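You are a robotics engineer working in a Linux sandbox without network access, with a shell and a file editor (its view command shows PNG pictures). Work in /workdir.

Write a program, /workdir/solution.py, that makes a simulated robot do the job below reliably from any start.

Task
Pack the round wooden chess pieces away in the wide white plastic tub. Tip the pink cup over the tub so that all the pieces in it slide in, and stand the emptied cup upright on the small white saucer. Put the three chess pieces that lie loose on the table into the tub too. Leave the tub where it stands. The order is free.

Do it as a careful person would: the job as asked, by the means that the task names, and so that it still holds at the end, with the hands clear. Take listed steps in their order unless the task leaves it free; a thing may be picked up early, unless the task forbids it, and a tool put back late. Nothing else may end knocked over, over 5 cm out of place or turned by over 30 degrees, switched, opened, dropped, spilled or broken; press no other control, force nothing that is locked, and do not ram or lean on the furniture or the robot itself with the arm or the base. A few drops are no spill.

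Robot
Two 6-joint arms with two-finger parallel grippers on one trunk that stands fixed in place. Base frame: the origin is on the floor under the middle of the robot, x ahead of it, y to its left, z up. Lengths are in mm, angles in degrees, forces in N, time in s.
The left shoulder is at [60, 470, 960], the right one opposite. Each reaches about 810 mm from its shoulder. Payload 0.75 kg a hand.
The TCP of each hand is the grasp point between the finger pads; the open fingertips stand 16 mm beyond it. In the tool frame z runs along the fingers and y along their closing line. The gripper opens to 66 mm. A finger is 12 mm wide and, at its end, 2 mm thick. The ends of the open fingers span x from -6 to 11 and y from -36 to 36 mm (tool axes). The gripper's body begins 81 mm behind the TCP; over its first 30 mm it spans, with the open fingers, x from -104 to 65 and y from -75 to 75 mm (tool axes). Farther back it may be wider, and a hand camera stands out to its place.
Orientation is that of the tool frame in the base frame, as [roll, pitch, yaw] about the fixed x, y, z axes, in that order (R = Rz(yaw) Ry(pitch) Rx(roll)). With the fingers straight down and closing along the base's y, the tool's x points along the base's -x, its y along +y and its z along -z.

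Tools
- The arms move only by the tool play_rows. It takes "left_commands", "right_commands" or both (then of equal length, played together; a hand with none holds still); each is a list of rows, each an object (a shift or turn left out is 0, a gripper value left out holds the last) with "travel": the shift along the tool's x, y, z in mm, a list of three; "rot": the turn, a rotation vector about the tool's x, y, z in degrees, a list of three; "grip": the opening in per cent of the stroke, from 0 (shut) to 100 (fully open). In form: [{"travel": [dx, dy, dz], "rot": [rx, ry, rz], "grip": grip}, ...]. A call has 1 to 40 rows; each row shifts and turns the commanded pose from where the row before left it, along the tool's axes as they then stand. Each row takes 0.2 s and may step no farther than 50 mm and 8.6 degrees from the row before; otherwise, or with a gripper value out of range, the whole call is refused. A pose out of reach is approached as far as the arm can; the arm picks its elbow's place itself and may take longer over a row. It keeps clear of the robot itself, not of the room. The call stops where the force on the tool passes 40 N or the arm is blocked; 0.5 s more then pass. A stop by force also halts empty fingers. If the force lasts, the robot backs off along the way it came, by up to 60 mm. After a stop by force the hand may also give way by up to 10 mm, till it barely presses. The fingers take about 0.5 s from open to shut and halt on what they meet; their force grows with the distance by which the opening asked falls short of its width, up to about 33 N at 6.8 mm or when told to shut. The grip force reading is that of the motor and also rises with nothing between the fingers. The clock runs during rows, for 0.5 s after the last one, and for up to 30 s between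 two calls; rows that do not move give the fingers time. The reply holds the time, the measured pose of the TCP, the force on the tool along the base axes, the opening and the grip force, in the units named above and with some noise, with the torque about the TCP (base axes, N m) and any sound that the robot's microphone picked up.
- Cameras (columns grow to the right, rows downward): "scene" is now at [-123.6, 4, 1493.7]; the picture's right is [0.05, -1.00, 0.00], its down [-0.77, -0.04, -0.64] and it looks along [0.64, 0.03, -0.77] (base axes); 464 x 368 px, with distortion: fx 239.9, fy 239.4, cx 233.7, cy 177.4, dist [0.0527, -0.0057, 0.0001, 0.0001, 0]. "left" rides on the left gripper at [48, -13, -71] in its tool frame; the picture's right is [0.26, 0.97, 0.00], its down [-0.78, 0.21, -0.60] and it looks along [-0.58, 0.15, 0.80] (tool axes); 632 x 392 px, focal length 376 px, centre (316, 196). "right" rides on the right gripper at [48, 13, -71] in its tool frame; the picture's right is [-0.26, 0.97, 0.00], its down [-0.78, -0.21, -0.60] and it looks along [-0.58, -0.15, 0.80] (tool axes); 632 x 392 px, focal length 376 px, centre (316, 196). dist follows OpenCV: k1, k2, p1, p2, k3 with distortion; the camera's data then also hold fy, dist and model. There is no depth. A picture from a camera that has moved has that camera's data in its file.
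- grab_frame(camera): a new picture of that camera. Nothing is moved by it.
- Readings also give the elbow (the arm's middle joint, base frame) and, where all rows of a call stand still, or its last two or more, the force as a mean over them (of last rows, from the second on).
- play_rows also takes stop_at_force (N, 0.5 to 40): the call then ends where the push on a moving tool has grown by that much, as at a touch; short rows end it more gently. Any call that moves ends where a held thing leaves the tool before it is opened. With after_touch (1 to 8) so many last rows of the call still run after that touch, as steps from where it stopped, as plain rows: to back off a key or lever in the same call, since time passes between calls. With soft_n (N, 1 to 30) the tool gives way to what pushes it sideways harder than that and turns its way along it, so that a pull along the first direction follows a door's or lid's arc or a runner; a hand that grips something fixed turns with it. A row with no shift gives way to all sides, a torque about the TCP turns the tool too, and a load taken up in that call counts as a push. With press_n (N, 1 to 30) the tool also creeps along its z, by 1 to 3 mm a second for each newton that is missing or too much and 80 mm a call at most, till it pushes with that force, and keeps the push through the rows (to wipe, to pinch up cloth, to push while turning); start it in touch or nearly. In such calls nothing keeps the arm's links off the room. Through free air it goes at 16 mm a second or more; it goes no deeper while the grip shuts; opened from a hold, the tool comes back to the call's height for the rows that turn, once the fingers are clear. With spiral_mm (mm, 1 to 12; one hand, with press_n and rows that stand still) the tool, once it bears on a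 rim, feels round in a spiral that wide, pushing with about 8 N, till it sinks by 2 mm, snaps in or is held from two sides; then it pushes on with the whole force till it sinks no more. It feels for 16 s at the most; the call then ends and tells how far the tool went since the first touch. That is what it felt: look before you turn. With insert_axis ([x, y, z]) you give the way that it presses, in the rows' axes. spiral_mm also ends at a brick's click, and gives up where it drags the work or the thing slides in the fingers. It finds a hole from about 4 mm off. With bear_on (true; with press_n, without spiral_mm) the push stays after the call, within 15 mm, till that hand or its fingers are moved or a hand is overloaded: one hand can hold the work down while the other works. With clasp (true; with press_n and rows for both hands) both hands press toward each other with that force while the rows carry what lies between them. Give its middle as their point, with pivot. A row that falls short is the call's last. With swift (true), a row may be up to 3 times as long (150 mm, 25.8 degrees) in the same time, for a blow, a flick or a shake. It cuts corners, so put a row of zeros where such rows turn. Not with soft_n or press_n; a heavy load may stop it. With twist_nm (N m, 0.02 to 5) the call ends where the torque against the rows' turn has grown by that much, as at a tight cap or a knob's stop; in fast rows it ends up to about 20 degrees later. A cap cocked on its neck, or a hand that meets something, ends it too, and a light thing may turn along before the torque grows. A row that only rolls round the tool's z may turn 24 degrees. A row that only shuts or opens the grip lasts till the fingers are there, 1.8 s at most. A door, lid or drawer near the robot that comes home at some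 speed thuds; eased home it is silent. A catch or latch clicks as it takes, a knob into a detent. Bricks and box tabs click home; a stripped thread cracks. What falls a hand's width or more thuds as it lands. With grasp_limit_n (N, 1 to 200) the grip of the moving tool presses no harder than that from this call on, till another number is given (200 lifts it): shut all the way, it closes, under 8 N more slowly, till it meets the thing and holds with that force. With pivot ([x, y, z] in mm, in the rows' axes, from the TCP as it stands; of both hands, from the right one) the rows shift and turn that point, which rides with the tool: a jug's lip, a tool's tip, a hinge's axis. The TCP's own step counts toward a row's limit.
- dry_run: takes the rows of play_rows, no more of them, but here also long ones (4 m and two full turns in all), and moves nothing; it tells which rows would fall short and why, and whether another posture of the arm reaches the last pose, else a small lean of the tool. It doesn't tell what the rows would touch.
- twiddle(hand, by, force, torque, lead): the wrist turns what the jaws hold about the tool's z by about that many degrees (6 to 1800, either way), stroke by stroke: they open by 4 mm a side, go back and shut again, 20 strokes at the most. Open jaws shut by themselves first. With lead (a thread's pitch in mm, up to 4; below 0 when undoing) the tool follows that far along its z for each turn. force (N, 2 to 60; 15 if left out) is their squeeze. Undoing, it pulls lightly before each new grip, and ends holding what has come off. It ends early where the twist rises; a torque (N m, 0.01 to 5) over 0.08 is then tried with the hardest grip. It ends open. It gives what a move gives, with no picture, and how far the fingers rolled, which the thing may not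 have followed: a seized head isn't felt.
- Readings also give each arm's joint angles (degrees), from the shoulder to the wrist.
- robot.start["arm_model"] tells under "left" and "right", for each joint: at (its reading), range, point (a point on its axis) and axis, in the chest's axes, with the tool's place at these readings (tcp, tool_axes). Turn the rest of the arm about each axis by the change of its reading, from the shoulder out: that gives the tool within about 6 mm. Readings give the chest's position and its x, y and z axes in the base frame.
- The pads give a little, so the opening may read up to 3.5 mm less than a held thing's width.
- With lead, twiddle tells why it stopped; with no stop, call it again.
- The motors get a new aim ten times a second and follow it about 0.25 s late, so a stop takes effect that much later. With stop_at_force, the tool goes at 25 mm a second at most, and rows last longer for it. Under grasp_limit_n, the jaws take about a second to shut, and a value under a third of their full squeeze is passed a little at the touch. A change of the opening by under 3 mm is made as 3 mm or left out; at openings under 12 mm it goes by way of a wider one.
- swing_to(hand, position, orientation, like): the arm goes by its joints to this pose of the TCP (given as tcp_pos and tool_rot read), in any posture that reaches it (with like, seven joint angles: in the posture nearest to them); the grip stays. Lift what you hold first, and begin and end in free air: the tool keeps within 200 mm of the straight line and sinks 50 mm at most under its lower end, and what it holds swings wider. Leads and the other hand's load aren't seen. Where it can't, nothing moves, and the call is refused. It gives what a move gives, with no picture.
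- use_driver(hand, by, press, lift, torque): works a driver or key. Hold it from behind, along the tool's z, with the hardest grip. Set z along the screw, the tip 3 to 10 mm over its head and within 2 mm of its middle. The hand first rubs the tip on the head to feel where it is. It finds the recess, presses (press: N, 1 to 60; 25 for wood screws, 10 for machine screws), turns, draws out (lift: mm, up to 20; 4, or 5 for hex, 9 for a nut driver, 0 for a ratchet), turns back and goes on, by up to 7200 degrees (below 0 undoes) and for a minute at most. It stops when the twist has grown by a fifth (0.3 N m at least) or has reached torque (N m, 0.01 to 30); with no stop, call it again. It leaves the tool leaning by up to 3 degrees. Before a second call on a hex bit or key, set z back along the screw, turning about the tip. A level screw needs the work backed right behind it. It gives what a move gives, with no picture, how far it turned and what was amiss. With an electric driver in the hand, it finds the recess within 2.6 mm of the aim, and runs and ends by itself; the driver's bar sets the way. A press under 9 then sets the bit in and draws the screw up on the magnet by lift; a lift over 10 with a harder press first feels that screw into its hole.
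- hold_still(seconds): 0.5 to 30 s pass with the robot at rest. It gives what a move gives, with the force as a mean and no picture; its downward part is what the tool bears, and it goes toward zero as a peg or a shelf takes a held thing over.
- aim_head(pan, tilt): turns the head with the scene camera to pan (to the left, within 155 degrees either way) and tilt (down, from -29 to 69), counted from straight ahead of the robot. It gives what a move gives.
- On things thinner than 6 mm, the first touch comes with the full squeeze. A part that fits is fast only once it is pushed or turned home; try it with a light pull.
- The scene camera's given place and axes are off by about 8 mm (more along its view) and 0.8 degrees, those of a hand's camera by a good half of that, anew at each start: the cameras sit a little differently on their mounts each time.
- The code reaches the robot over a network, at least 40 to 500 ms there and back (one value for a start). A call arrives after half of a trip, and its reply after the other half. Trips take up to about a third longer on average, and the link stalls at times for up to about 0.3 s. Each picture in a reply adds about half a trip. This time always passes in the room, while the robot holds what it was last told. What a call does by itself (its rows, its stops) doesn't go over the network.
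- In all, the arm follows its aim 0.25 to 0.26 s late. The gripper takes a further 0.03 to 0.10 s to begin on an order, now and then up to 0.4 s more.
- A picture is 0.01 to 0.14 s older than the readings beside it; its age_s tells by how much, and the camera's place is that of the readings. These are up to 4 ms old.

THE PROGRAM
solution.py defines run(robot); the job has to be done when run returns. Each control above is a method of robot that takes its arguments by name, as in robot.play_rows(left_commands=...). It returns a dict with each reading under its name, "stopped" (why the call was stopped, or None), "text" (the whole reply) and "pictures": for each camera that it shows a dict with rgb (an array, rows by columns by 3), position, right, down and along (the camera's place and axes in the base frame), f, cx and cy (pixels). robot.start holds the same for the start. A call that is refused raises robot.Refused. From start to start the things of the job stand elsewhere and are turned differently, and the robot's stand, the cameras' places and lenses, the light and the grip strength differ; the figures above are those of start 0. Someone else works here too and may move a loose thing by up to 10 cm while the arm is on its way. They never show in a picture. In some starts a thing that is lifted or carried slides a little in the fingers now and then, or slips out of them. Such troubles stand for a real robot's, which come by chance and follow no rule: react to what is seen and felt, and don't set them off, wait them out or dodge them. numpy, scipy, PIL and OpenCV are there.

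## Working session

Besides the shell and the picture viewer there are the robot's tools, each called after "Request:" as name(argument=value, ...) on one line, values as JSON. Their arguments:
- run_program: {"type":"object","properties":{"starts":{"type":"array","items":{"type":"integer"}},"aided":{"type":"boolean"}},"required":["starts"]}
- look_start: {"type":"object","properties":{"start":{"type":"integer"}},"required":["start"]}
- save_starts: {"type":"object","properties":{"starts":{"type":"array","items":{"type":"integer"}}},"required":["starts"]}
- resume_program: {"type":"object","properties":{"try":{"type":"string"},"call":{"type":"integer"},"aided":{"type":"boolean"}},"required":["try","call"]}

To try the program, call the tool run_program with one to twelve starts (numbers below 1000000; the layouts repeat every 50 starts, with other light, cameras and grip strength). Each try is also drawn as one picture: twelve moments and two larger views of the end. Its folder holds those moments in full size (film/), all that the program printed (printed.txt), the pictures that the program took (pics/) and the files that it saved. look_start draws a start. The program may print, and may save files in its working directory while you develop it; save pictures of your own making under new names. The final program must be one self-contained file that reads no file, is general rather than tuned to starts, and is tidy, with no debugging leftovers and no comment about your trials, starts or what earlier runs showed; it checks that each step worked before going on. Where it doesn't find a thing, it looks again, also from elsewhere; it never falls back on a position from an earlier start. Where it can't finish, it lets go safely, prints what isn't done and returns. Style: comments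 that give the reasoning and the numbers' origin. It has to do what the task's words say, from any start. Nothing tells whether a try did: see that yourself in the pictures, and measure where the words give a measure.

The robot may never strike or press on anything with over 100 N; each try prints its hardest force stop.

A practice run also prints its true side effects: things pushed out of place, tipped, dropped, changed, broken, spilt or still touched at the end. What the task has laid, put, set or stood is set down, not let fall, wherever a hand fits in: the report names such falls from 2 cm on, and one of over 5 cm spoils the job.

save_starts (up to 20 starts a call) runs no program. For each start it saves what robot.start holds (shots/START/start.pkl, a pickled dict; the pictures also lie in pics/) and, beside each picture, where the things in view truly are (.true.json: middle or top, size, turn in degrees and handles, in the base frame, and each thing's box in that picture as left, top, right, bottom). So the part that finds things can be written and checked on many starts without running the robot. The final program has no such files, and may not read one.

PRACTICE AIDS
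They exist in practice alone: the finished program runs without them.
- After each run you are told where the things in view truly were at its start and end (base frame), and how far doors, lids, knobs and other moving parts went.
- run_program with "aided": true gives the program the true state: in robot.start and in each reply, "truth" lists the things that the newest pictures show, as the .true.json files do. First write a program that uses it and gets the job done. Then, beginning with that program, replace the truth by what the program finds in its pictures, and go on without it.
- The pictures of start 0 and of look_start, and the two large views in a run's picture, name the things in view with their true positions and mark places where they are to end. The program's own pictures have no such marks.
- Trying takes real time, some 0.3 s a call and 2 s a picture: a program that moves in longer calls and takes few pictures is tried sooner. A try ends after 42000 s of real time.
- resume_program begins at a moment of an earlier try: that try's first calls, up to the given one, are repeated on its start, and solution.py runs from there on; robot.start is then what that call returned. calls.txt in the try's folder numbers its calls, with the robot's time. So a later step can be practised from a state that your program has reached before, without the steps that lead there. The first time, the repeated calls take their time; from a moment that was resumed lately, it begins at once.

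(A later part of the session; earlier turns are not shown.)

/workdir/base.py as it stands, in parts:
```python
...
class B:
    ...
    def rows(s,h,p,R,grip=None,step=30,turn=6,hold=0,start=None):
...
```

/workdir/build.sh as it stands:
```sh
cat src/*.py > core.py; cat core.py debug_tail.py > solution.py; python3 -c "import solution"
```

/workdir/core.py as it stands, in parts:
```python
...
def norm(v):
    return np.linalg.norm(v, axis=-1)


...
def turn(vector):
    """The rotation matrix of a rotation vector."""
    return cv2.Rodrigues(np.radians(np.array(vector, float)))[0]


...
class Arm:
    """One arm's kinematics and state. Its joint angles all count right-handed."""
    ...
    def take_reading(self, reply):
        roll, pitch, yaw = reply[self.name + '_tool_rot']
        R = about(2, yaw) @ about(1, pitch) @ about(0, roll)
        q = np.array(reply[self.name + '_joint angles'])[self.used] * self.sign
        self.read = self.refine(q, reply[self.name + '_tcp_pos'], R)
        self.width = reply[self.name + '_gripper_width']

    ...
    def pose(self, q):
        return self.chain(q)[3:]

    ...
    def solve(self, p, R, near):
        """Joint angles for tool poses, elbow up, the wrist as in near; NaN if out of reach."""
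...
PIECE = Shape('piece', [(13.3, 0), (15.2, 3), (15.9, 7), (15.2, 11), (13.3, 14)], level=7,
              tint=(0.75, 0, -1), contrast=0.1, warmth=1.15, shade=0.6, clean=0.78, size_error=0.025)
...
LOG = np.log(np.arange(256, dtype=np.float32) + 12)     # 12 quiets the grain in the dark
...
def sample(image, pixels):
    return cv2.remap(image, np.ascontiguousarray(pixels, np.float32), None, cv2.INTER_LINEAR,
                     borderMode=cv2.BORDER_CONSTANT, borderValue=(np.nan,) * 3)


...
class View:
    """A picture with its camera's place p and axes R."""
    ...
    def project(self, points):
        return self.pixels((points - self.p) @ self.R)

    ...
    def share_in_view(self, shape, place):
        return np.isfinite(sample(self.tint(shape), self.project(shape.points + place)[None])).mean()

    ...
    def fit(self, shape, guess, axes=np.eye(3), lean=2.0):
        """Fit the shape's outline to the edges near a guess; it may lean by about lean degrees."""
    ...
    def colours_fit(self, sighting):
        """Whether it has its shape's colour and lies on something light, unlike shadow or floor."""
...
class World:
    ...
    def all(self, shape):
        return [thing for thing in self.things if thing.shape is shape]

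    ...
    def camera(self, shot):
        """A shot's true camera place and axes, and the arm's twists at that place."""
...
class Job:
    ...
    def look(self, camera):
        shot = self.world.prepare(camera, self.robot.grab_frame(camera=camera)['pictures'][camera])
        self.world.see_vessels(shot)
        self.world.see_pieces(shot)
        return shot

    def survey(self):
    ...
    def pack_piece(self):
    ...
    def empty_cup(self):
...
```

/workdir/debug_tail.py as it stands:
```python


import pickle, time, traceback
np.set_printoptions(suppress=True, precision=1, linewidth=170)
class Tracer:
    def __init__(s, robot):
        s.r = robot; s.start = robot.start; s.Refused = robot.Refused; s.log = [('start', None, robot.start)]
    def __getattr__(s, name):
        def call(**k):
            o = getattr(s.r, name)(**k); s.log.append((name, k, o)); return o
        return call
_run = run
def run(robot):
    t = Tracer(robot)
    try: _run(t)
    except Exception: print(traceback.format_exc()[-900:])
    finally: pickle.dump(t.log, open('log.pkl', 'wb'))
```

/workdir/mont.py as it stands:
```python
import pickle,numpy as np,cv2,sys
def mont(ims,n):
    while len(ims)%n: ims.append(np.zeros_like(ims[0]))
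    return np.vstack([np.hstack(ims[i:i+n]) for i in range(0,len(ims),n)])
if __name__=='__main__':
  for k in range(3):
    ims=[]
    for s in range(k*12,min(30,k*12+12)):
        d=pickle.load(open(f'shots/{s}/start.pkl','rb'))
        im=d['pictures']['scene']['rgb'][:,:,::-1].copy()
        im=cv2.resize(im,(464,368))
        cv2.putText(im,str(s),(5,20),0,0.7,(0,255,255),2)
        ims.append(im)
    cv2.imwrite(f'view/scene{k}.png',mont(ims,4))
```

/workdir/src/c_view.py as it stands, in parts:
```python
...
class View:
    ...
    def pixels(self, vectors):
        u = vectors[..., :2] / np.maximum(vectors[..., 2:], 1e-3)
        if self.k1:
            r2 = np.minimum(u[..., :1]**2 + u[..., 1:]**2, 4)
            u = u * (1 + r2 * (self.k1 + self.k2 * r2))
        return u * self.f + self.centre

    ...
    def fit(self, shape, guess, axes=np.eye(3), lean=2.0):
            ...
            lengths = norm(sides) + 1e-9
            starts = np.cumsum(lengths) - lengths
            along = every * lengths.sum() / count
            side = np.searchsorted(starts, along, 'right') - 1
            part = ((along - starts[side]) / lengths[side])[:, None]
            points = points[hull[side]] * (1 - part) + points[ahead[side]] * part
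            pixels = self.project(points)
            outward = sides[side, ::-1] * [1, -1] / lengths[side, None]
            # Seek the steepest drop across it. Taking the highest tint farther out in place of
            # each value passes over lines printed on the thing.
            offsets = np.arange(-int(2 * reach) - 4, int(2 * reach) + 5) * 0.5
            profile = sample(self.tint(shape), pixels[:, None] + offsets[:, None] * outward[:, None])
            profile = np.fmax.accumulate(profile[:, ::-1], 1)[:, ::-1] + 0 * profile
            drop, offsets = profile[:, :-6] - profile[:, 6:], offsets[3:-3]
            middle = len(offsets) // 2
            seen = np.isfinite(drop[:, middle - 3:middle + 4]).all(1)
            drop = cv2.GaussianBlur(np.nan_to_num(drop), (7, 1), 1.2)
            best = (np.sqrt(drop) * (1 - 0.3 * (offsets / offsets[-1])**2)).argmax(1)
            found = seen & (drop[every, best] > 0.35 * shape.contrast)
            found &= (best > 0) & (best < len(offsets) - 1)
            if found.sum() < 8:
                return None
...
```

View /workdir/view/m.png

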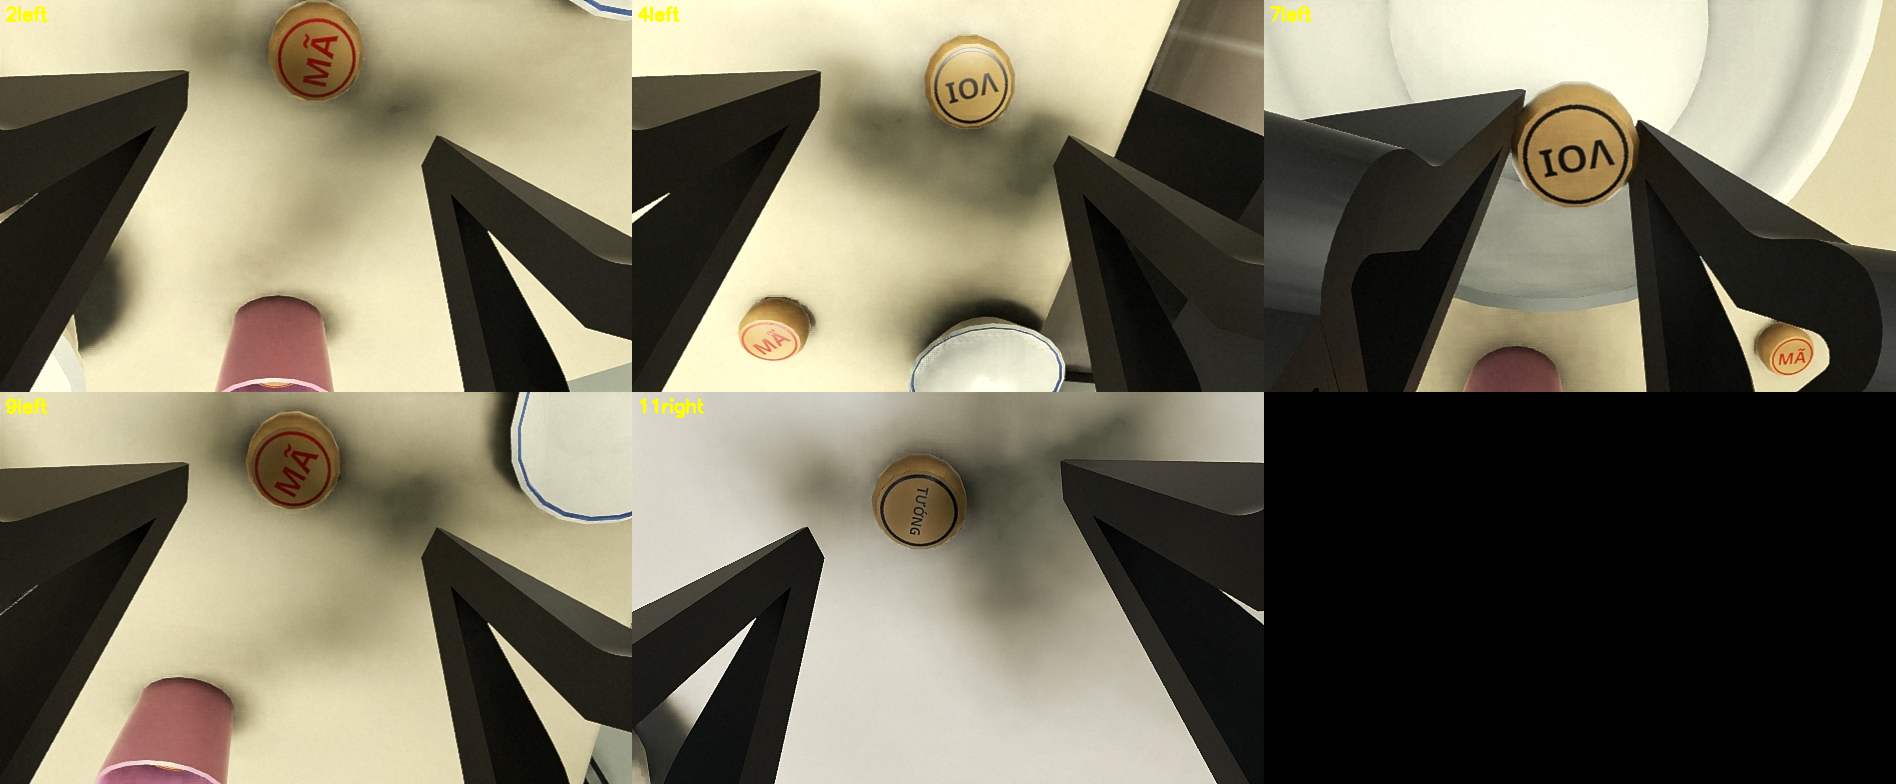

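```bash
cd /workdir && cat > rp.py <<'EOF'
import pickle,sys,glob,numpy as np,cv2
exec(open('core.py').read())
np.set_printoptions(suppress=True,precision=1,linewidth=170)
def load(run): return pickle.load(open(f'runs/{run}/log.pkl','rb'))
class End(Exception): pass
class Fake:
    class Refused(Exception): pass
    def __init__(s,L): s.L=L; s.i=0; s.start=L[0][2]
    def __getattr__(s,name):
        def call(**k):
            s.i+=1
            if s.i>=len(s.L) or s.L[s.i][0]!=name: raise End(s.i)
            return s.L[s.i][2]
        return call
def runs(pat): return [f.split('/')[1] for f in sorted(glob.glob(f'runs/{pat}_start*/log.pkl'),key=lambda s:(s.split('_')[0],int(s.split('start')[1].split('/')[0])))]
EOF
cat > dbg1.py <<'EOF'
exec(open('rp.py').read())
import io,contextlib
for run_ in runs('009'):
    L=load(run_); F=Fake(L); job=Job(F); W=job.world; look=job.look
    def mylook(cam):
        before=W.all(PIECE); fits=[]; fit=View.fit
        def myfit(self,shape,guess,*a,**k):
            r=fit(self,shape,guess,*a,**k)
            if shape is PIECE: fits.append((guess,r,r and self.colours_fit(r)))
            return r
        View.fit=myfit; sh=look(cam); View.fit=fit
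        for t in before:
            if t not in W.things:
                print(run_,F.i,cam,'lost',t.foot,file=sys.stderr)
                for g,r,c in fits:
                    if norm(g-t.place)<25: print('   guess',g,r and (r.place,'seen %.2f good %.2f size %.0f'%(r.seen,r.good,r.size),c),file=sys.stderr)
        return sh
    job.look=mylook
    with contextlib.redirect_stdout(io.StringIO()):
      try:
        job.survey()
        for _ in range(6):
            if W.all(PIECE): job.pack_piece()
        job.empty_cup()
      except (End,Stopped): pass
EOF
python3 dbg1.py
```

```text
009_start1 2 left lost [345.3  20.8 728.9]
   guess [345.3  20.8 735.9] (array([345.6,  24.2, 707.1]), 'seen 1.00 good 1.00 size 36', np.True_)
   guess [343.3  21.9 735.9] (array([345.6,  24.2, 707.1]), 'seen 1.00 good 1.00 size 36', np.True_)
009_start1 9 left lost [334.5  23.2 728.2]
   guess [334.4  23.2 735.2] (array([341.9,  34.4, 708.2]), 'seen 1.00 good 1.00 size 35', np.False_)
   guess [337.7  30.3 735.2] (array([341.9,  34.4, 708.2]), 'seen 1.00 good 1.00 size 35', np.False_)
009_start3 7 right lost [356.7   9.8 730.4]
   guess [356.7   9.8 737.4] (array([355. ,   6.5, 730.2]), 'seen 1.00 good 0.78 size 43', np.True_)
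   guess [354.5   2.4 737.4] (array([358. ,   2.7, 721.9]), 'seen 1.00 good 0.62 size 41', np.True_)
009_start3 9 right lost [ 278.7 -105.8  730.6]
   guess [ 279.2 -105.3  737.4] (array([ 278.4, -103.9,  729.2]), 'seen 1.00 good 0.70 size 43', np.True_)
   guess [281.8 -98.3 737.4] (array([282.7, -96.9, 711.1]), 'seen 1.00 good 1.00 size 38', np.False_)
009_start4 6 right lost [301.3 -74.2 729.1]
   guess [301.3 -74.2 736.1] (array([302.1, -74.2, 732.5]), 'seen 1.00 good 0.73 size 46', np.True_)
   guess [298.6 -75.9 736.1] (array([302.1, -74.2, 732.5]), 'seen 1.00 good 0.73 size 46', np.True_)
009_start5 7 right lost [298.7 -31.7 729.3]
   guess [298.8 -31.8 736.4] None
009_start5 9 right lost [277.3 -69.  729.3]
   guess [277.3 -69.  736.3] (array([271.5, -67. , 737.1]), 'seen 1.00 good 0.11 size 46', np.True_)
009_start7 9 right lost [ 509.  -325.8  728. ]
   guess [ 509.  -325.8  735. ] (array([ 502.9, -328.9,  735.5]), 'seen 1.00 good 0.77 size 43', np.True_)
   guess [ 505.4 -327.5  735. ] (array([ 502.9, -328.9,  735.5]), 'seen 1.00 good 0.77 size 43', np.True_)
009_start8 7 right lost [ 479.8 -135.1  730.1]
   guess [ 479.7 -135.4  736.9] (array([ 479.6, -136.4,  736.6]), 'seen 1.00 good 0.77 size 45', np.True_)
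   guess [ 477.4 -140.2  736.9] (array([ 479.6, -136.5,  735.8]), 'seen 1.00 good 0.77 size 45', np.True_)
009_start10 6 right lost [ 345.  -222.1  730.2]
   guess [ 345.2 -222.1  737.4] (array([ 342.4, -219.9,  731.5]), 'seen 1.00 good 0.76 size 39', np.True_)
   guess [ 340.5 -218.5  737.4] (array([ 331.4, -212.3,  704.2]), 'seen 1.00 good 0.99 size 33', np.True_)
009_start10 13 right lost [269.6 -97.4 729.9]
   guess [269.6 -97.4 736.9] (array([273.8, -95.2, 730.3]), 'seen 1.00 good 0.77 size 41', np.True_)
   guess [273.4 -92.7 736.9] (array([281.3, -90.2, 713.7]), 'seen 1.00 good 0.69 size 36', np.True_)
009_start11 7 right lost [ 480.  -214.3  729.5]
   guess [ 480.  -214.3  736.5] (array([ 482. , -213.1,  734.4]), 'seen 1.00 good 0.72 size 44', np.True_)
   guess [ 483.  -212.9  736.5] (array([ 482. , -213.1,  734.4]), 'seen 1.00 good 0.72 size 44', np.True_)
009_start12 7 left lost [501.5  76.5 728.9]
   guess [501.2  76.2 735.9] None
009_start13 6 right lost [ 344.9 -189.1  729.4]
   guess [ 344.9 -189.1  736.4] (array([ 330.5, -186.9,  706.3]), 'seen 1.00 good 0.99 size 35', np.True_)
   guess [ 343.3 -187.7  736.4] (array([ 330.5, -186.9,  706.3]), 'seen 1.00 good 0.99 size 35', np.True_)
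009_start13 8 right lost [ 413.  -232.9  729.4]
   guess [ 413.  -232.9  736.4] (array([ 402.5, -224.4,  706.6]), 'seen 1.00 good 1.00 size 35', np.True_)
   guess [ 410.4 -229.6  736.4] (array([ 402.5, -224.4,  706.5]), 'seen 1.00 good 1.00 size 35', np.True_)
009_start13 10 right lost [ 345.6 -189.4  729.4]
   guess [ 345.6 -189.4  736.4] (array([ 329.7, -182.9,  706.1]), 'seen 1.00 good 0.97 size 35', np.True_)
   guess [ 343.3 -187.7  736.4] (array([ 329.7, -182.9,  706.1]), 'seen 1.00 good 0.97 size 35', np.True_)
009_start15 6 right lost [ 378.1 -208.   729.8]
   guess [ 378.1 -208.   736.8] (array([ 378.2, -209. ,  733.9]), 'seen 1.00 good 0.76 size 43', np.True_)
   guess [ 376.8 -210.1  736.8] (array([ 378.2, -209. ,  733.9]), 'seen 1.00 good 0.76 size 43', np.True_)
009_start15 8 right lost [290.3  -7.1 729.7]
   guess [290.2  -7.1 736.8] (array([279.3, -15. , 708.4]), 'seen 1.00 good 1.00 size 36', np.True_)
   guess [290.2  -8.8 736.8] (array([279.3, -15. , 708.4]), 'seen 1.00 good 1.00 size 36', np.True_)
009_start16 9 right lost [ 404.3 -100.7  728.8]
   guess [ 406.5 -100.9  736.1] (array([404.1, -99.7, 733.5]), 'seen 1.00 good 0.74 size 42', np.True_)
   guess [ 404.8 -101.1  736.1] (array([391.2, -92.1, 707.2]), 'seen 1.00 good 0.98 size 35', np.True_)
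```

```bash
cd /workdir && cat > ev5.py <<'EOF'
exec(open('rp.py').read())
import io,contextlib
# collect (view, true piece place) for every piece truly in view & on table in hand pictures
D=[]
for run_ in runs('009')+runs('008'):
    L=load(run_); F=Fake(L); job=Job(F); W=job.world; prep=W.prepare; T={}
    def myprep(cam,pic):
        sh=prep(cam,pic); sh.i=F.i; sh.hid=sh.view.hidden.copy(); return sh
    W.prepare=myprep
    with contextlib.redirect_stdout(io.StringIO()):
      try:
        job.survey()
        for _ in range(6):
            if W.all(PIECE): job.pack_piece()
        job.empty_cup()
      except (End,Stopped): pass
    for sh in W.shots:
        T={t['name']:t for t in L[sh.i][2]['truth']}; P={t['name']:t for t in L[max(sh.i-1,0)][2]['truth']}
        v=sh.view; v.p,v.R,_=W.camera(sh); v.hidden=sh.hid; v.tints={}
        for n,t in T.items():
            c=np.array(t['centre'],float)
            if 'chess' in n and abs(c[2]-737)<1.5 and n in P and norm(c-P[n]['centre'])<2:
                u=v.project(c)
                if v.share_in_view(PIECE,c)>0.9: D.append((run_,sh.i,sh.camera,v.rgb,v.p,v.R,v.f,v.centre,v.k1,v.k2,v.hidden,c,n))
pickle.dump(D,open('pieces.pkl','wb')); print(len(D))
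EOF
python3 ev5.py; cat > ev6.py <<'EOF'
exec(open('rp.py').read())
D=pickle.load(open('pieces.pkl','rb'))
def mk(d):
    v=View.__new__(View); v.rgb,v.p,v.R,v.f,v.centre,v.k1,v.k2,v.hidden=d[3:11]; v.log=cv2.LUT(v.rgb,LOG); v.tints={}; return v
np.set_printoptions(precision=2)
rng=np.random.default_rng(0)
for tint in [(0.75,0,-1),(0,0.8,-1),(0.3,0.5,-1),(0,.9,-1),(0.2,.7,-1),(0,1,-1)]:
    PIECE.tint=np.float32(tint); rows=[]
    for d in D:
        v=mk(d); c=d[11]; size=15.9*v.f[0]/norm(c-v.p)
        r=v.fit(PIECE,c+np.r_[rng.normal(0,3,2),0])
        if r:
            ray=r.place-v.p; sc=(737-v.p[2])/ray[2]
            inside=sample(v.log,v.project(r.place+np.vstack([0.3*PIECE.points,0.7*PIECE.points]))[None])[0]; m=np.nanmedian(inside,0)
            rows.append((size,r.good,sc,norm(v.p+sc*ray-c),v.colours_fit(r),m[0]-m[2]))
        else: rows.append((size,0,0,99,0,0))
    A=np.array(rows,float); print(tint)
    for lo,hi in ((0,9),(9,25),(25,99)):
        B=A[(A[:,0]>lo)&(A[:,0]<=hi)]; print('  ',lo,len(B),'good',np.percentile(B[:,1],[0,5,20,50]),'scale',np.percentile(B[:,2],[0,5,50,95,100]),'err',np.percentile(B[:,3],[50,95]),'col %.2f'%B[:,4].mean(),'warm',np.percentile(B[:,5],[50,100]))
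EOF
python3 ev6.py
```

```text
143
(0.75, 0, -1)
   0 62 good [0.94 1.   1.   1.  ] scale [0.96 0.96 0.99 1.01 1.05] err [3.02 8.58] col 1.00 warm [0.51 0.76]
   9 35 good [0.89 0.91 0.97 1.  ] scale [0.97 0.98 0.99 1.01 1.04] err [2.7  7.82] col 1.00 warm [0.58 0.93]
   25 46 good [0.39 0.67 0.78 0.94] scale [0.76 0.8  0.98 1.   1.02] err [3.33 7.06] col 0.98 warm [0.74 1.04]
(0, 0.8, -1)
   0 62 good [0.94 1.   1.   1.  ] scale [0.96 0.96 0.99 1.01 1.06] err [2.96 8.53] col 1.00 warm [0.51 0.76]
   9 35 good [0.76 0.9  0.97 1.  ] scale [0.97 0.97 0.99 1.01 1.03] err [2.67 7.83] col 1.00 warm [0.58 0.93]
   25 46 good [0.34 0.47 0.74 0.91] scale [0.76 0.8  0.99 1.   1.01] err [3.16 7.03] col 0.96 warm [0.73 1.06]
(0.3, 0.5, -1)
   0 62 good [0.94 1.   1.   1.  ] scale [0.96 0.96 0.99 1.01 1.06] err [2.99 8.53] col 1.00 warm [0.51 0.76]
   9 35 good [0.82 0.9  0.97 1.  ] scale [0.97 0.98 0.99 1.01 1.04] err [2.69 7.79] col 1.00 warm [0.58 0.93]
   25 46 good [0.39 0.57 0.82 0.94] scale [0.74 0.78 0.99 1.   1.02] err [3.39 7.29] col 0.98 warm [0.74 1.02]
(0, 0.9, -1)
   0 62 good [0.94 1.   1.   1.  ] scale [0.95 0.96 0.99 1.01 1.05] err [2.94 8.4 ] col 1.00 warm [0.51 0.76]
   9 35 good [0.71 0.9  0.97 1.  ] scale [0.96 0.97 0.99 1.01 1.03] err [2.62 7.79] col 1.00 warm [0.58 0.93]
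   25 46 good [0.52 0.75 0.83 0.94] scale [0.77 0.8  0.99 1.01 1.01] err [3.06 7.23] col 0.96 warm [0.74 1.06]
(0.2, 0.7, -1)
   0 62 good [0.94 1.   1.   1.  ] scale [0.95 0.96 0.98 1.01 1.05] err [2.96 8.42] col 1.00 warm [0.51 0.76]
   9 35 good [0.74 0.9  0.97 1.  ] scale [0.96 0.97 0.99 1.01 1.03] err [2.65 7.8 ] col 1.00 warm [0.58 0.93]
   25 46 good [0.4  0.67 0.77 0.94] scale [0.76 0.8  0.99 1.01 1.02] err [3.29 7.35] col 0.98 warm [0.74 1.07]
(0, 1, -1)
   0 62 good [0.94 1.   1.   1.  ] scale [0.94 0.95 0.98 1.   1.05] err [2.89 8.23] col 1.00 warm [0.51 0.76]
   9 35 good [0.71 0.9  0.97 1.  ] scale [0.96 0.97 0.98 1.01 1.03] err [2.55 7.75] col 1.00 warm [0.58 0.93]
   25 46 good [0.4  0.66 0.84 0.96] scale [0.74 0.92 0.99 1.01 1.01] err [3.28 7.22] col 0.96 warm [0.74 1.05]
```

```bash
cd /workdir && cat > ev7.py <<'EOF'
exec(open('ev6.py').read().split('for tint')[0])
from mont import mont
ims=[]
for d in D:
    v=mk(d); c=d[11]; size=15.9*v.f[0]/norm(c-v.p)
    if size<25: continue
    r=v.fit(PIECE,c)
    if r and r.good>0.85 and abs((737-v.p[2])/(r.place-v.p)[2]-1)<.06: continue
    u=v.project(c).astype(int); pad=lambda a:cv2.copyMakeBorder(a,70,70,70,70,0)[u[1]:u[1]+140,u[0]:u[0]+140]
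    a=cv2.resize(pad(v.rgb[:,:,::-1].copy()),None,fx=2,fy=2); t=np.nan_to_num(v.tint(PIECE)); t=pad(t); t0=np.median(t[:5]); b=cv2.cvtColor(cv2.resize(np.uint8(np.clip((t-t0)*150+60,0,255)),None,fx=2,fy=2),cv2.COLOR_GRAY2BGR)
    if r:
        h=cv2.convexHull(((v.project(PIECE.points+r.place)-u+70+.25)*2).astype(np.int32)); cv2.polylines(b,[h],True,(0,255,0),1)
    ims.append(np.vstack([a,b]))
print(len(ims)); cv2.imwrite('view/m.png',mont(ims[:14],7))
EOF
python3 ev7.py
```

```text
28
```

View /workdir/view/m.png

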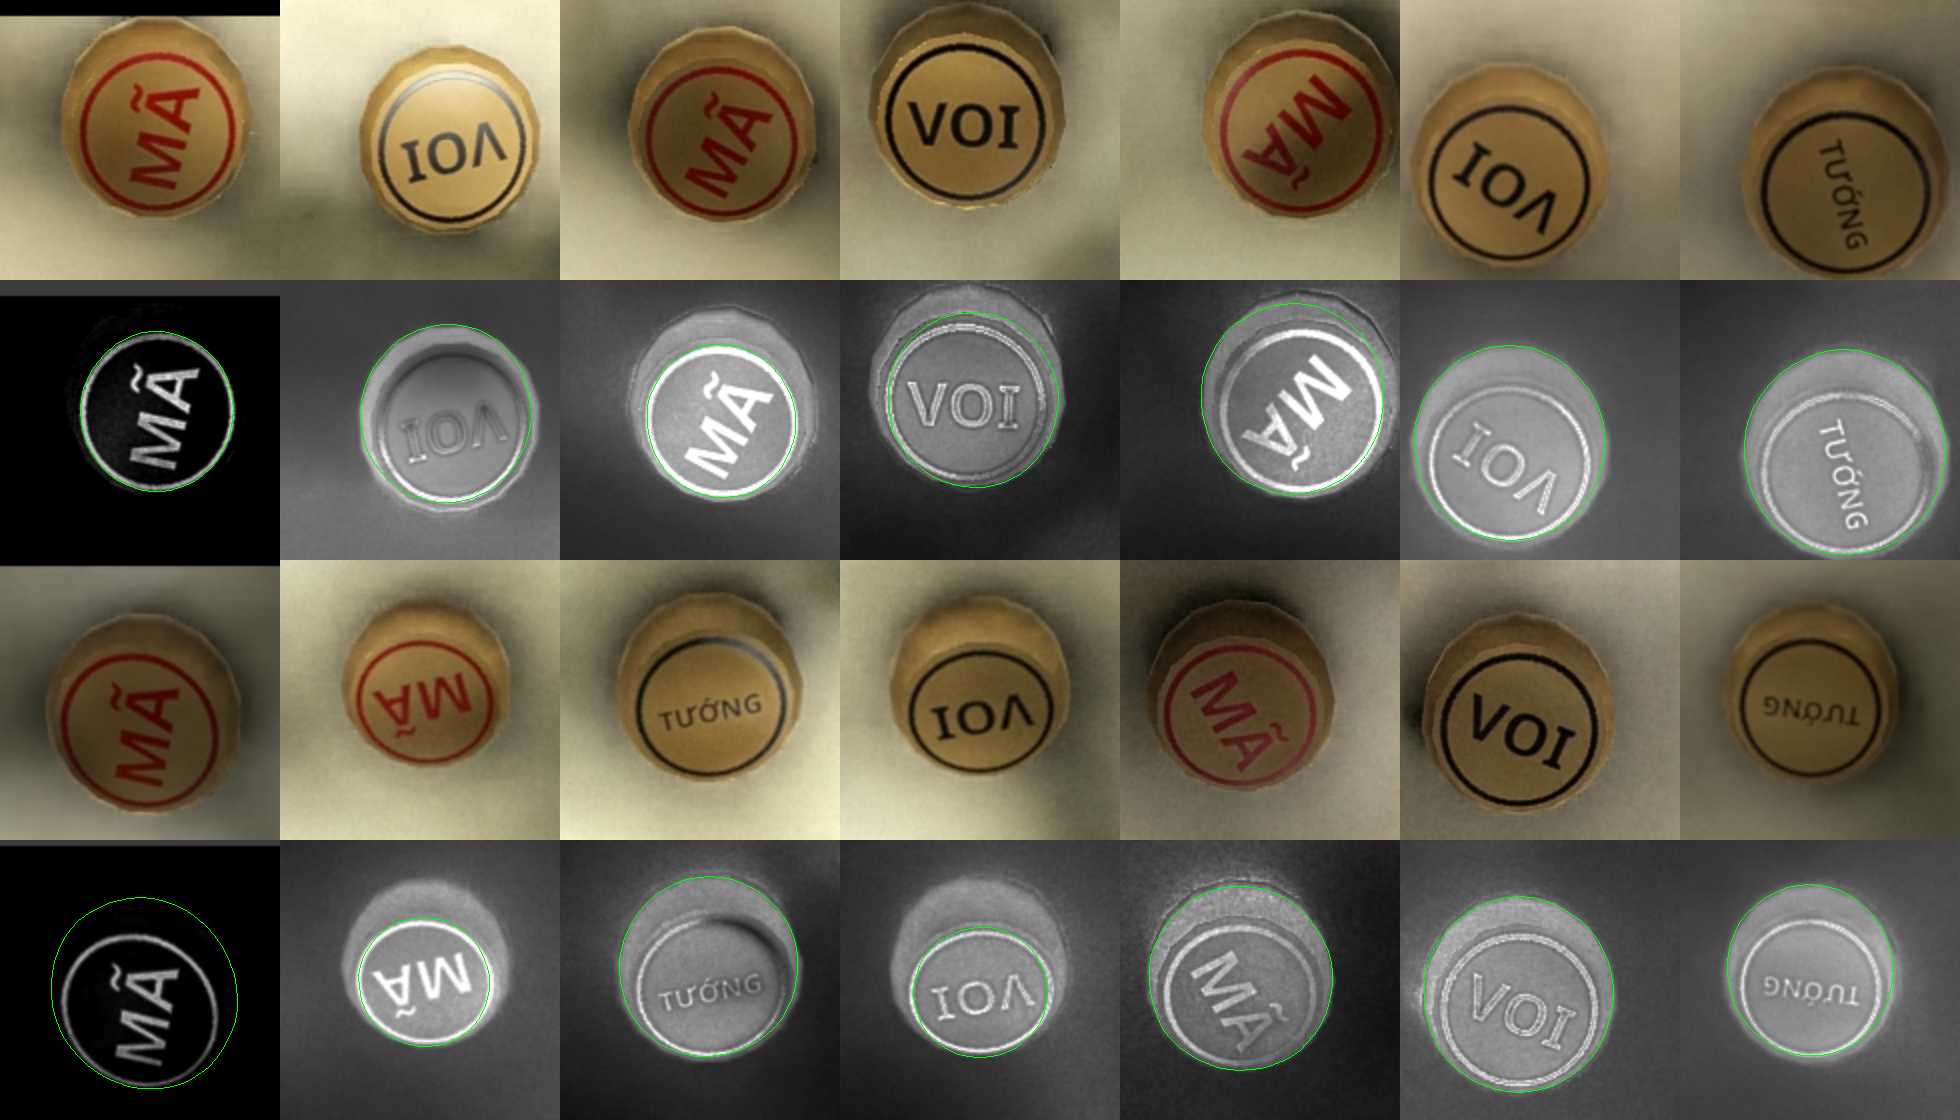

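```bash
cd /workdir && python3 - <<'EOF'
s=open('src/c_view.py').read()
old=s[s.index("            # Seek the steepest drop across it."):s.index("            drop, offsets = profile")]
new='''            # Seek the steepest drop across it. To pass over lines printed on the thing, each tint
            # is raised to the highest one farther out, and on a piece cut to that of the wood.
            offsets = np.arange(-int(2 * reach) - 4, int(2 * reach) + 5) * 0.5
            profile = sample(self.tint(shape), pixels[:, None] + offsets[:, None] * outward[:, None])
            if shape is PIECE and size > 12 and np.isfinite(profile[:, 0]).any():
                profile = np.minimum(profile, np.nanmedian(profile[:, 0]))
            profile = np.fmax.accumulate(profile[:, ::-1], 1)[:, ::-1] + 0 * profile
'''
open('src/c_view.py','w').write(s.replace(old,new))
EOF
sh build.sh; sed -i 's/^for tint in .*/for tint in [(0.75,0,-1),(0.85,0,-1),(1,0,-1),(1,-0.1,-1),(.5,.4,-1)]:/' ev6.py; python3 ev6.py
```

```text
(0.75, 0, -1)
   0 62 good [0.94 1.   1.   1.  ] scale [0.96 0.96 0.99 1.01 1.05] err [3.02 8.58] col 1.00 warm [0.51 0.76]
   9 35 good [0.   0.64 0.97 1.  ] scale [0.   0.68 1.01 1.04 1.05] err [ 2.93 42.21] col 0.94 warm [0.58 0.94]
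   25 46 good [0.68 0.78 0.92 0.98] scale [0.98 0.99 1.   1.02 1.04] err [2.75 7.39] col 0.96 warm [0.74 1.05]
(0.85, 0, -1)
   0 62 good [0.94 1.   1.   1.  ] scale [0.95 0.96 0.98 1.01 1.05] err [2.98 8.52] col 1.00 warm [0.51 0.76]
   9 35 good [0.   0.64 0.99 1.  ] scale [0.   0.68 1.01 1.03 1.05] err [ 2.91 42.18] col 0.94 warm [0.58 0.93]
   25 46 good [0.82 0.84 0.96 0.99] scale [0.98 0.99 1.   1.02 1.02] err [2.74 7.37] col 0.96 warm [0.74 1.05]
(1, 0, -1)
   0 62 good [0.94 1.   1.   1.  ] scale [0.94 0.95 0.97 1.01 1.05] err [2.91 8.35] col 1.00 warm [0.51 0.76]
   9 35 good [0.   0.62 0.99 1.  ] scale [0.   0.67 1.   1.03 1.05] err [ 2.88 42.14] col 0.94 warm [0.58 0.94]
   25 46 good [0.87 0.92 0.97 0.99] scale [0.98 0.99 1.   1.02 1.02] err [2.75 7.35] col 0.98 warm [0.74 1.05]
(1, -0.1, -1)
   0 62 good [0.94 1.   1.   1.  ] scale [0.95 0.96 0.98 1.01 1.05] err [2.97 8.47] col 1.00 warm [0.51 0.76]
   9 35 good [0.   0.64 0.99 1.  ] scale [0.   0.68 1.   1.03 1.05] err [ 2.9  42.17] col 0.94 warm [0.58 0.93]
   25 46 good [0.83 0.88 0.97 0.99] scale [0.98 0.99 1.   1.02 1.02] err [2.74 7.36] col 0.96 warm [0.74 1.05]
(0.5, 0.4, -1)
   0 62 good [0.94 1.   1.   1.  ] scale [0.95 0.96 0.98 1.01 1.05] err [2.97 8.45] col 1.00 warm [0.51 0.75]
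   9 35 good [0.   0.62 1.   1.  ] scale [0.   0.68 1.   1.03 1.05] err [ 2.9  42.17] col 0.94 warm [0.58 0.93]
   25 46 good [0.81 0.85 0.94 0.99] scale [0.98 0.99 1.   1.02 1.02] err [2.77 7.37] col 0.96 warm [0.74 1.05]
```

```bash
cd /workdir && python3 - <<'EOF'
s=open('src/c_view.py').read()
s=s.replace("""            if shape is PIECE and size > 12 and np.isfinite(profile[:, 0]).any():
                profile = np.minimum(profile, np.nanmedian(profile[:, 0]))
""","""            inner = profile[:, offsets < -1]
            if shape is PIECE and size > 16 and np.isfinite(inner).any():
                profile = np.minimum(profile, np.nanpercentile(inner, 65))
""")
open('src/c_view.py','w').write(s)
EOF
sh build.sh; python3 ev6.py; cat ev4.py; head -30 ev1.py
```

```text
(0.75, 0, -1)
   0 62 good [0.94 1.   1.   1.  ] scale [0.96 0.96 0.99 1.01 1.05] err [3.02 8.58] col 1.00 warm [0.51 0.76]
   9 35 good [0.89 0.91 0.98 1.  ] scale [0.97 0.98 0.99 1.01 1.04] err [2.7  7.88] col 1.00 warm [0.58 0.94]
   25 46 good [0.74 0.85 0.92 0.98] scale [0.98 0.99 1.   1.02 1.05] err [2.74 7.39] col 0.96 warm [0.74 1.05]
(0.85, 0, -1)
   0 62 good [0.94 1.   1.   1.  ] scale [0.95 0.96 0.98 1.01 1.05] err [2.98 8.52] col 1.00 warm [0.51 0.76]
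   9 35 good [0.87 0.91 0.97 1.  ] scale [0.97 0.98 0.99 1.01 1.04] err [2.68 7.83] col 1.00 warm [0.58 0.92]
   25 46 good [0.82 0.86 0.94 0.98] scale [0.98 0.99 1.   1.02 1.02] err [2.74 7.37] col 0.96 warm [0.74 1.05]
(1, 0, -1)
   0 62 good [0.94 1.   1.   1.  ] scale [0.94 0.95 0.97 1.01 1.05] err [2.91 8.35] col 1.00 warm [0.51 0.76]
   9 35 good [0.82 0.9  0.97 1.  ] scale [0.96 0.97 0.99 1.01 1.04] err [2.6  7.74] col 1.00 warm [0.58 0.94]
   25 46 good [0.87 0.92 0.97 0.99] scale [0.98 0.99 1.   1.02 1.02] err [2.75 7.35] col 0.98 warm [0.74 1.05]
(1, -0.1, -1)
   0 62 good [0.94 1.   1.   1.  ] scale [0.95 0.96 0.98 1.01 1.05] err [2.97 8.47] col 1.00 warm [0.51 0.76]
   9 35 good [0.87 0.91 0.98 1.  ] scale [0.97 0.97 0.99 1.01 1.04] err [2.66 7.81] col 1.00 warm [0.58 0.93]
   25 46 good [0.84 0.86 0.96 0.99] scale [0.98 0.99 1.   1.02 1.02] err [2.73 7.36] col 0.98 warm [0.74 1.05]
(0.5, 0.4, -1)
   0 62 good [0.94 1.   1.   1.  ] scale [0.95 0.96 0.98 1.01 1.05] err [2.97 8.45] col 1.00 warm [0.51 0.75]
   9 35 good [0.79 0.9  0.97 1.  ] scale [0.97 0.97 0.99 1.01 1.04] err [2.66 7.82] col 1.00 warm [0.58 0.93]
   25 46 good [0.84 0.86 0.93 0.99] scale [0.98 0.99 1.   1.02 1.02] err [2.76 7.37] col 0.96 warm [0.74 1.05]
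exec(open('ev3.py').read().split('if __name__=="__main__"')[0])
for s,L,T in logs():
    st=L[0][2]; arms={h:Arm(h,st) for h in ('left','right')}; W=World(arms); t0=time.process_time(); replay(L,W,arms)
    print(s,len(T),len(W.things),(len(W.x)-31)//2,err(W,T),'t %.3f'%((time.process_time()-t0)/len(W.shots)))
import glob,pickle,time,sys
for f in sorted(glob.glob('src/[a-d]_*.py')): exec(compile(open(f).read(),f,'exec'))
from show import load,mont
np.set_printoptions(suppress=True,precision=1,linewidth=190)
def truth(L):
    T={}
    for e in L:
        for t in e[2].get('truth',[]): T[t['name']]=np.array(t['centre'])
    out=[]
    for n,c in T.items():
        sh=CUP if 'cup' in n else TUB if 'basin' in n else SAUCER if 'dish' in n else PIECE if ('black' in n or 'horse' in n) else None
        if sh: out.append((sh,np.r_[c[:2],730+sh.level]))
    return out
def err(W,T):
    return ' '.join('%s%.1f'%(t.shape.name[0],min(norm((c-t.place)[:2]) for sh,c in T if sh is t.shape)) for t in W.things)
RES=[]
if __name__=='__main__':
  for s in [1,3,7,8,10,12,20,23]:
    L=load(f'005_start{s}'); st=L[0][2]; T=truth(L); arms={h:Arm(h,st) for h in ('left','right')}; W=World(arms); t0=time.process_time()
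    shots=[W.prepare(c,st['pictures'][c]) for c in ('scene','left','right')]
    for sh in shots: W.see_vessels(sh)
    for sh in shots: W.see_pieces(sh)
    print(s,'start',err(W,T)); prev=None
    for i,(n,k,o) in enumerate(L[1:],1):
        if 'left_tcp_pos' in o:
            for a in arms.values(): a.take_reading(o)
        if n=='grab_frame':
            c=k['camera']; sh=W.prepare(c,o['pictures'][c]); W.see_vessels(sh); W.see_pieces(sh)
            ids=[t.index for t in W.things]
            if ids!=prev: print('  ',i,c,err(W,T))
```

```bash
cd /workdir && cat > lag.py <<'EOF'
exec(open('rp.py').read())
def lags(run_):
    L=load(run_); st=L[0][2]; out=[]
    for h in ('left','right'):
        a=Arm(h,st); q=a.read.copy(); p,R=a.pose(q)
        for i,(n,k,o) in enumerate(L[1:],1):
            if n!='play_rows': continue
            if o['stopped'] or any('out of reach' in x for x in o): break
            Q=[q]
            for r in k.get(h+'_commands',[]):
                p=p+R@np.array(r['travel']); R=R@turn(r['rot']); Q.append(a.solve(p,R,Q[-1]))
            before=a.read; a.take_reading(o); q=Q[-1]
            if len(Q)>1:
                Q=np.array(Q); d=np.diff(Q,axis=0); mv=np.flatnonzero(np.abs(d).max(1)>1e-3)
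                if len(mv): out.append((h,i,len(d)-1-mv[-1],d[mv[-1]],q-a.read,a.read-before,q,o['clock']))
    return out
if __name__=='__main__':
  np.set_printoptions(precision=2,sign=' ',floatmode='fixed')
  print(Arm('left',load('009_start1')[0][2]).limits)
  for run_ in sys.argv[1:]:
    print(run_)
    for h,i,still,d,lag,mv,q,t in lags(run_): print(h[0],'%2d'%i,still,'d',np.round(d,1),'lag',lag,'q',q[1:3].astype(int))
EOF
python3 lag.py 009_start11 009_start15 | sed 's/\([0-9]\.[0-9]\)0 /\1 /g'
```

```text
[[-175.0 -104.0    2.0 -175.0 -105.0 -175.00]
 [ 175.0   70.0  178.0  175.0  126.0  175.00]]
009_start11
l  1 0 d [10.0 -9.6 14.1 -0.9 -4.6 27.00] lag [ 0.5 -0.82 -0.14  0.44  0.2  0.65] q [ -5 101]
l  3 3 d [10.0 -9.6 14.1 -0.9 -4.6 27.00] lag [ 0.32 -0.77 -0.66  1.02  0.71  0.12] q [-15 115]
l 18 0 d [ -0.1   3.5   0.4  -8.1  -4.4 -10.20] lag [-0.03  0.43  0.23  0.4 -1.05 -0.48] q [  23  120]
l 20 0 d [ 0.4  4.9 -0.4 -7.6  0.3  8.90] lag [ 0.16  0.54 -0.45 -0.41 -0.47  0.55] q [  33  119]
l 22 0 d [-1.9  2.1 -3.6  0.3 -1.6 -2.30] lag [ 0.15  0.76 -0.58  0.7 -0.71  0.04] q [  40  108]
l 26 0 d [-3.7  3.4 -8.4 -8.8 -8.9  2.90] lag [-0.24  0.66 -0.74  0.26 -0.45 -0.35] q [ 54  50]
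l 29 1 d [-0.1  0.9  0.3  4.1 -2.6  8.20] lag [-0.09  0.74  0.48  0.47 -0.87  0.05] q [ 55  72]
l 33 0 d [-0.0  6.7  1.4 -6.6 -3.2  9.90] lag [ 0.06  0.7  0.09  0.74 -0.17 -0.63] q [  24  123]
l 37 0 d [ 0.0  2.9 -0.3 -2.3 -0.5  3.40] lag [ 0.42  1.13 -0.55  0.29 -0.32  0.21] q [  33  121]
l 39 0 d [ 0.0 -6.1  0.0  4.7  2.2 -7.40] lag [ 0.23 -1.04  0.0  0.49  0.09 -0.17] q [  15  125]
l 41 0 d [ 1.3 -3.4 -1.1  7.1  3.0 11.80] lag [-1.24 -0.43 -1.11  1.03  0.48 -1.41] q [-15 114]
r  1 0 d [  1.5   7.8   4.8   0.0 -13.2  16.80] lag [ 0.11  1.23  0.54  0.23 -0.85  0.04] q [ 35  92]
r  3 2 d [ 0.1  2.3 -0.5 -0.2 -2.2 -0.00] lag [-0.19  0.72  0.39  0.09 -0.82 -0.09] q [ 40  92]
r  4 0 d [ 0.1  2.2  5.3  0.7 -7.1 -1.80] lag [-0.41  0.1  1.04  0.08 -0.85 -0.58] q [ 55  46]
r  6 0 d [ 0.1  6.3  1.6  0.2 -6.5  0.20] lag [-0.28  0.7  1.07 -0.74 -0.98 -0.06] q [ 40  82]
r  8 0 d [  3.7  -3.1   6.1  -0.2  -3.0 -11.30] lag [ 0.16 -1.87  1.4 -0.35 -0.78 -0.21] q [  26  106]
r 10 2 d [ 0.0  2.5 -0.1 -0.1 -2.5 -0.20] lag [-0.14  0.54  0.61  0.05 -0.82 -0.20] q [  34  104]
r 11 0 d [ 0.1  1.4  6.7  0.5 -7.7 -1.50] lag [-0.15  0.07  1.15  0.2 -0.83 -0.43] q [ 59  38]
r 13 0 d [ 0.1  6.2  1.6  0.2 -6.4  0.20] lag [ 0.33  0.65  0.41 -0.54 -0.32  0.51] q [ 41  80]
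r 15 2 d [-0.0  2.1 -0.5  0.2 -2.1  0.20] lag [ 0.28  0.6  0.08 -0.67 -0.15  0.99] q [ 45  81]
r 16 0 d [ 2.2  4.3 -7.6  1.6 -1.2 13.70] lag [ 0.29 -1.14  2.15 -0.19 -1.36  0.65] q [ 57  41]
r 18 0 d [ -2.7  -7.1   7.2  -0.9   2.1 -21.40] lag [-0.08 -1.09 -0.39 -0.72  0.16 -0.32] q [ 20  78]
r 20 0 d [ -2.7  -7.1   7.2  -0.9   2.1 -21.40] lag [-0.23 -1.54  0.97 -0.59 -0.32 -0.57] q [  6  92]
r 22 0 d [ -2.7  -7.1   7.2  -0.9   2.1 -21.40] lag [ 0.69 -1.48  1.26 -0.84 -0.15  0.52] q [-15 114]
009_start15
l  1 0 d [ 9.1 -6.2  9.0 -0.1 -3.0 26.50] lag [-0.42 -1.04  0.53  0.71 -0.08 -0.57] q [-15 115]
l  5 5 d [-0.4  1.5  0.1  0.9 -0.1  1.60] lag [-0.55  0.52  0.14  0.56  0.23 -0.43] q [-13 115]
l 14 0 d [  0.0   3.2   1.5  -8.1  -3.8 -10.30] lag [ 0.14  0.8  0.4  0.36 -0.38 -0.45] q [  18  130]
l 16 0 d [ 0.1  5.7 -0.1 -6.0 -0.5  8.20] lag [ 0.3  0.97 -0.42 -0.19 -0.56  0.68] q [  29  129]
l 18 0 d [-2.9  1.8 -2.4 -2.1 -1.3 -0.70] lag [-0.23  0.83 -0.61 -0.24 -0.87 -0.05] q [  34  122]
l 22 0 d [-4.1  4.0 -7.5 -8.6 -9.6  0.40] lag [-0.14  0.62 -0.72 -0.22 -0.24  0.17] q [ 44  70]
l 25 1 d [-0.1  1.0  0.2  3.0 -2.8  9.30] lag [-0.11  0.58  0.49  0.36 -0.39  0.24] q [ 49  86]
l 29 0 d [-0.0  6.6  1.3 -5.6 -3.5  9.00] lag [ 0.33  1.03  0.6 -0.58 -0.28  0.63] q [  25  121]
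l 33 0 d [ 0.1  3.0 -0.2 -2.4 -0.8  3.50] lag [ 0.39  1.69 -0.4  0.15 -0.25  0.73] q [  33  119]
l 35 0 d [ 0.0 -5.8  0.0  3.9  2.6 -6.60] lag [ 0.35 -1.33 -0.01  0.61  0.45 -0.53] q [  17  122]
l 37 0 d [ 2.4 -4.1 -0.9  7.6  3.0 13.20] lag [-0.26 -1.11 -0.57  1.37  0.15 -0.14] q [-15 114]
r  1 0 d [ -9.1  -7.3  10.5  -0.3  -3.4 -26.80] lag [ 0.38 -0.63 -0.02 -0.72  0.27  0.30] q [-15 115]
r  5 0 d [  4.4   7.1  -1.6  -0.4  -5.3 -14.20] lag [ 0.44  0.76 -0.47 -0.59 -0.17 -0.10] q [  28  105]
r  7 0 d [  8.1   5.4 -10.3  -0.1   5.0  -7.00] lag [ 0.49  0.75 -0.91  0.11  0.42 -0.51] q [ 44  74]
r  9 0 d [ 0.8 -2.4  2.5  7.6  8.9 13.20] lag [ 0.39 -1.82  0.6  0.76  0.55  0.47] q [ 42  76]
r 11 2 d [-0.1  2.1 -0.6 -0.0 -2.0 -0.30] lag [ 0.26  0.47  0.17  0.29 -0.47 -0.04] q [ 49  76]
r 12 0 d [ 0.1  1.4  6.6  0.2 -7.7 -1.50] lag [-0.09  0.57  0.25  0.09 -0.39 -0.04] q [ 56  42]
r 14 0 d [ -5.8 -14.1  14.6  -1.8   1.1  -1.50] lag [-0.54 -1.11  0.02 -0.22  0.42 -0.59] q [ 12  86]
r 16 0 d [ -5.8 -14.1  14.6  -1.8   1.1  -1.50] lag [-0.29 -1.03  0.37 -0.91  0.76  0.04] q [-15 115]
```

```bash
cd /workdir && cat > lag2.py <<'EOF'
exec(open('lag.py').read().split("if __name__")[0])
np.set_printoptions(precision=2,sign=' ',floatmode='fixed')
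A=[]
for r,run_ in enumerate(runs('009')+runs('008')):
    for h,i,still,d,lag,mv,q,t in lags(run_): A.append(np.r_[r,h=='left',still,d,lag,q,t])
A=np.array(A); d,lag,q=A[:,3:9],A[:,9:15],A[:,15:21]
for j in range(6):
  for name,sel in (('all',A[:,2]>=0),('slow',(np.abs(d).max(1)<4)),('still',A[:,2]>0)):
    out=''
    for lo,hi in ((-99,-1),(-1,-.25),(-.25,.25),(.25,1),(1,99)):
        m=sel&(d[:,j]>lo)&(d[:,j]<=hi)
        out+=' | n%3d %5.2f +-%.2f'%(m.sum(),lag[m,j].mean(),lag[m,j].std()) if m.sum()>2 else ' |'+' '*18
    print(j,'%5s'%name,out)
EOF
python3 lag2.py
```

```text
0   all  | n 72 -0.06 +-0.30 | n 11 -0.10 +-0.21 | n121  0.01 +-0.21 | n  8  0.04 +-0.26 | n 56  0.10 +-0.39
0  slow  | n  8 -0.06 +-0.15 |                   | n 43  0.00 +-0.23 |                   | n  5  0.18 +-0.16
0 still  | n  8  0.27 +-0.31 |                   | n 40 -0.02 +-0.23 |                   | n  6  0.01 +-0.43
1   all  | n 96 -1.28 +-0.59 |                   |                   | n 18  0.42 +-0.50 | n153  0.65 +-0.46
1  slow  | n  5 -1.83 +-0.28 |                   |                   | n  7  0.20 +-0.72 | n 46  0.69 +-0.37
1 still  | n 14 -0.70 +-0.30 |                   |                   | n 14  0.27 +-0.44 | n 28  0.53 +-0.27
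2   all  | n 51 -0.34 +-0.81 | n 42  0.03 +-0.63 | n 36  0.10 +-0.40 | n 16  0.41 +-0.32 | n123  0.50 +-0.65
2  slow  | n 12 -0.45 +-0.35 | n 27  0.20 +-0.58 | n 17 -0.09 +-0.36 |                   |                  
2 still  |                   | n 23  0.31 +-0.52 | n 10  0.37 +-0.29 | n  7  0.47 +-0.29 | n 14  0.07 +-0.51
3   all  | n 64 -0.26 +-0.52 | n 38 -0.27 +-0.55 | n 79 -0.02 +-0.47 | n 35  0.20 +-0.43 | n 52  0.45 +-0.54
3  slow  | n  8 -0.17 +-0.60 | n  8 -0.00 +-0.51 | n 29 -0.04 +-0.45 | n  9  0.33 +-0.37 | n  4  0.59 +-0.34
3 still  | n  6 -0.42 +-0.51 | n  6  0.13 +-0.77 | n 26  0.02 +-0.59 | n  9  0.20 +-0.48 | n  9  0.36 +-0.50
4   all  | n164 -0.47 +-0.43 | n 12 -0.61 +-0.34 | n  4 -0.27 +-0.39 | n  6  0.17 +-0.47 | n 82  0.27 +-0.49
4  slow  | n 46 -0.47 +-0.32 | n  3 -0.16 +-0.19 |                   |                   | n  6  0.43 +-0.05
4 still  | n 33 -0.34 +-0.37 |                   |                   |                   | n 19  0.31 +-0.50
5   all  | n114 -0.28 +-0.40 | n 17 -0.16 +-0.39 | n 31  0.16 +-0.31 | n  9  0.15 +-0.34 | n 97  0.30 +-0.57
5  slow  | n 11 -0.37 +-0.33 | n 13 -0.24 +-0.41 | n 20  0.16 +-0.28 | n  5  0.28 +-0.27 | n  9  0.14 +-0.64
5 still  | n 13 -0.23 +-0.48 | n  7 -0.43 +-0.44 | n 16  0.16 +-0.30 | n  3  0.50 +-0.02 | n 17  0.28 +-0.59
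```

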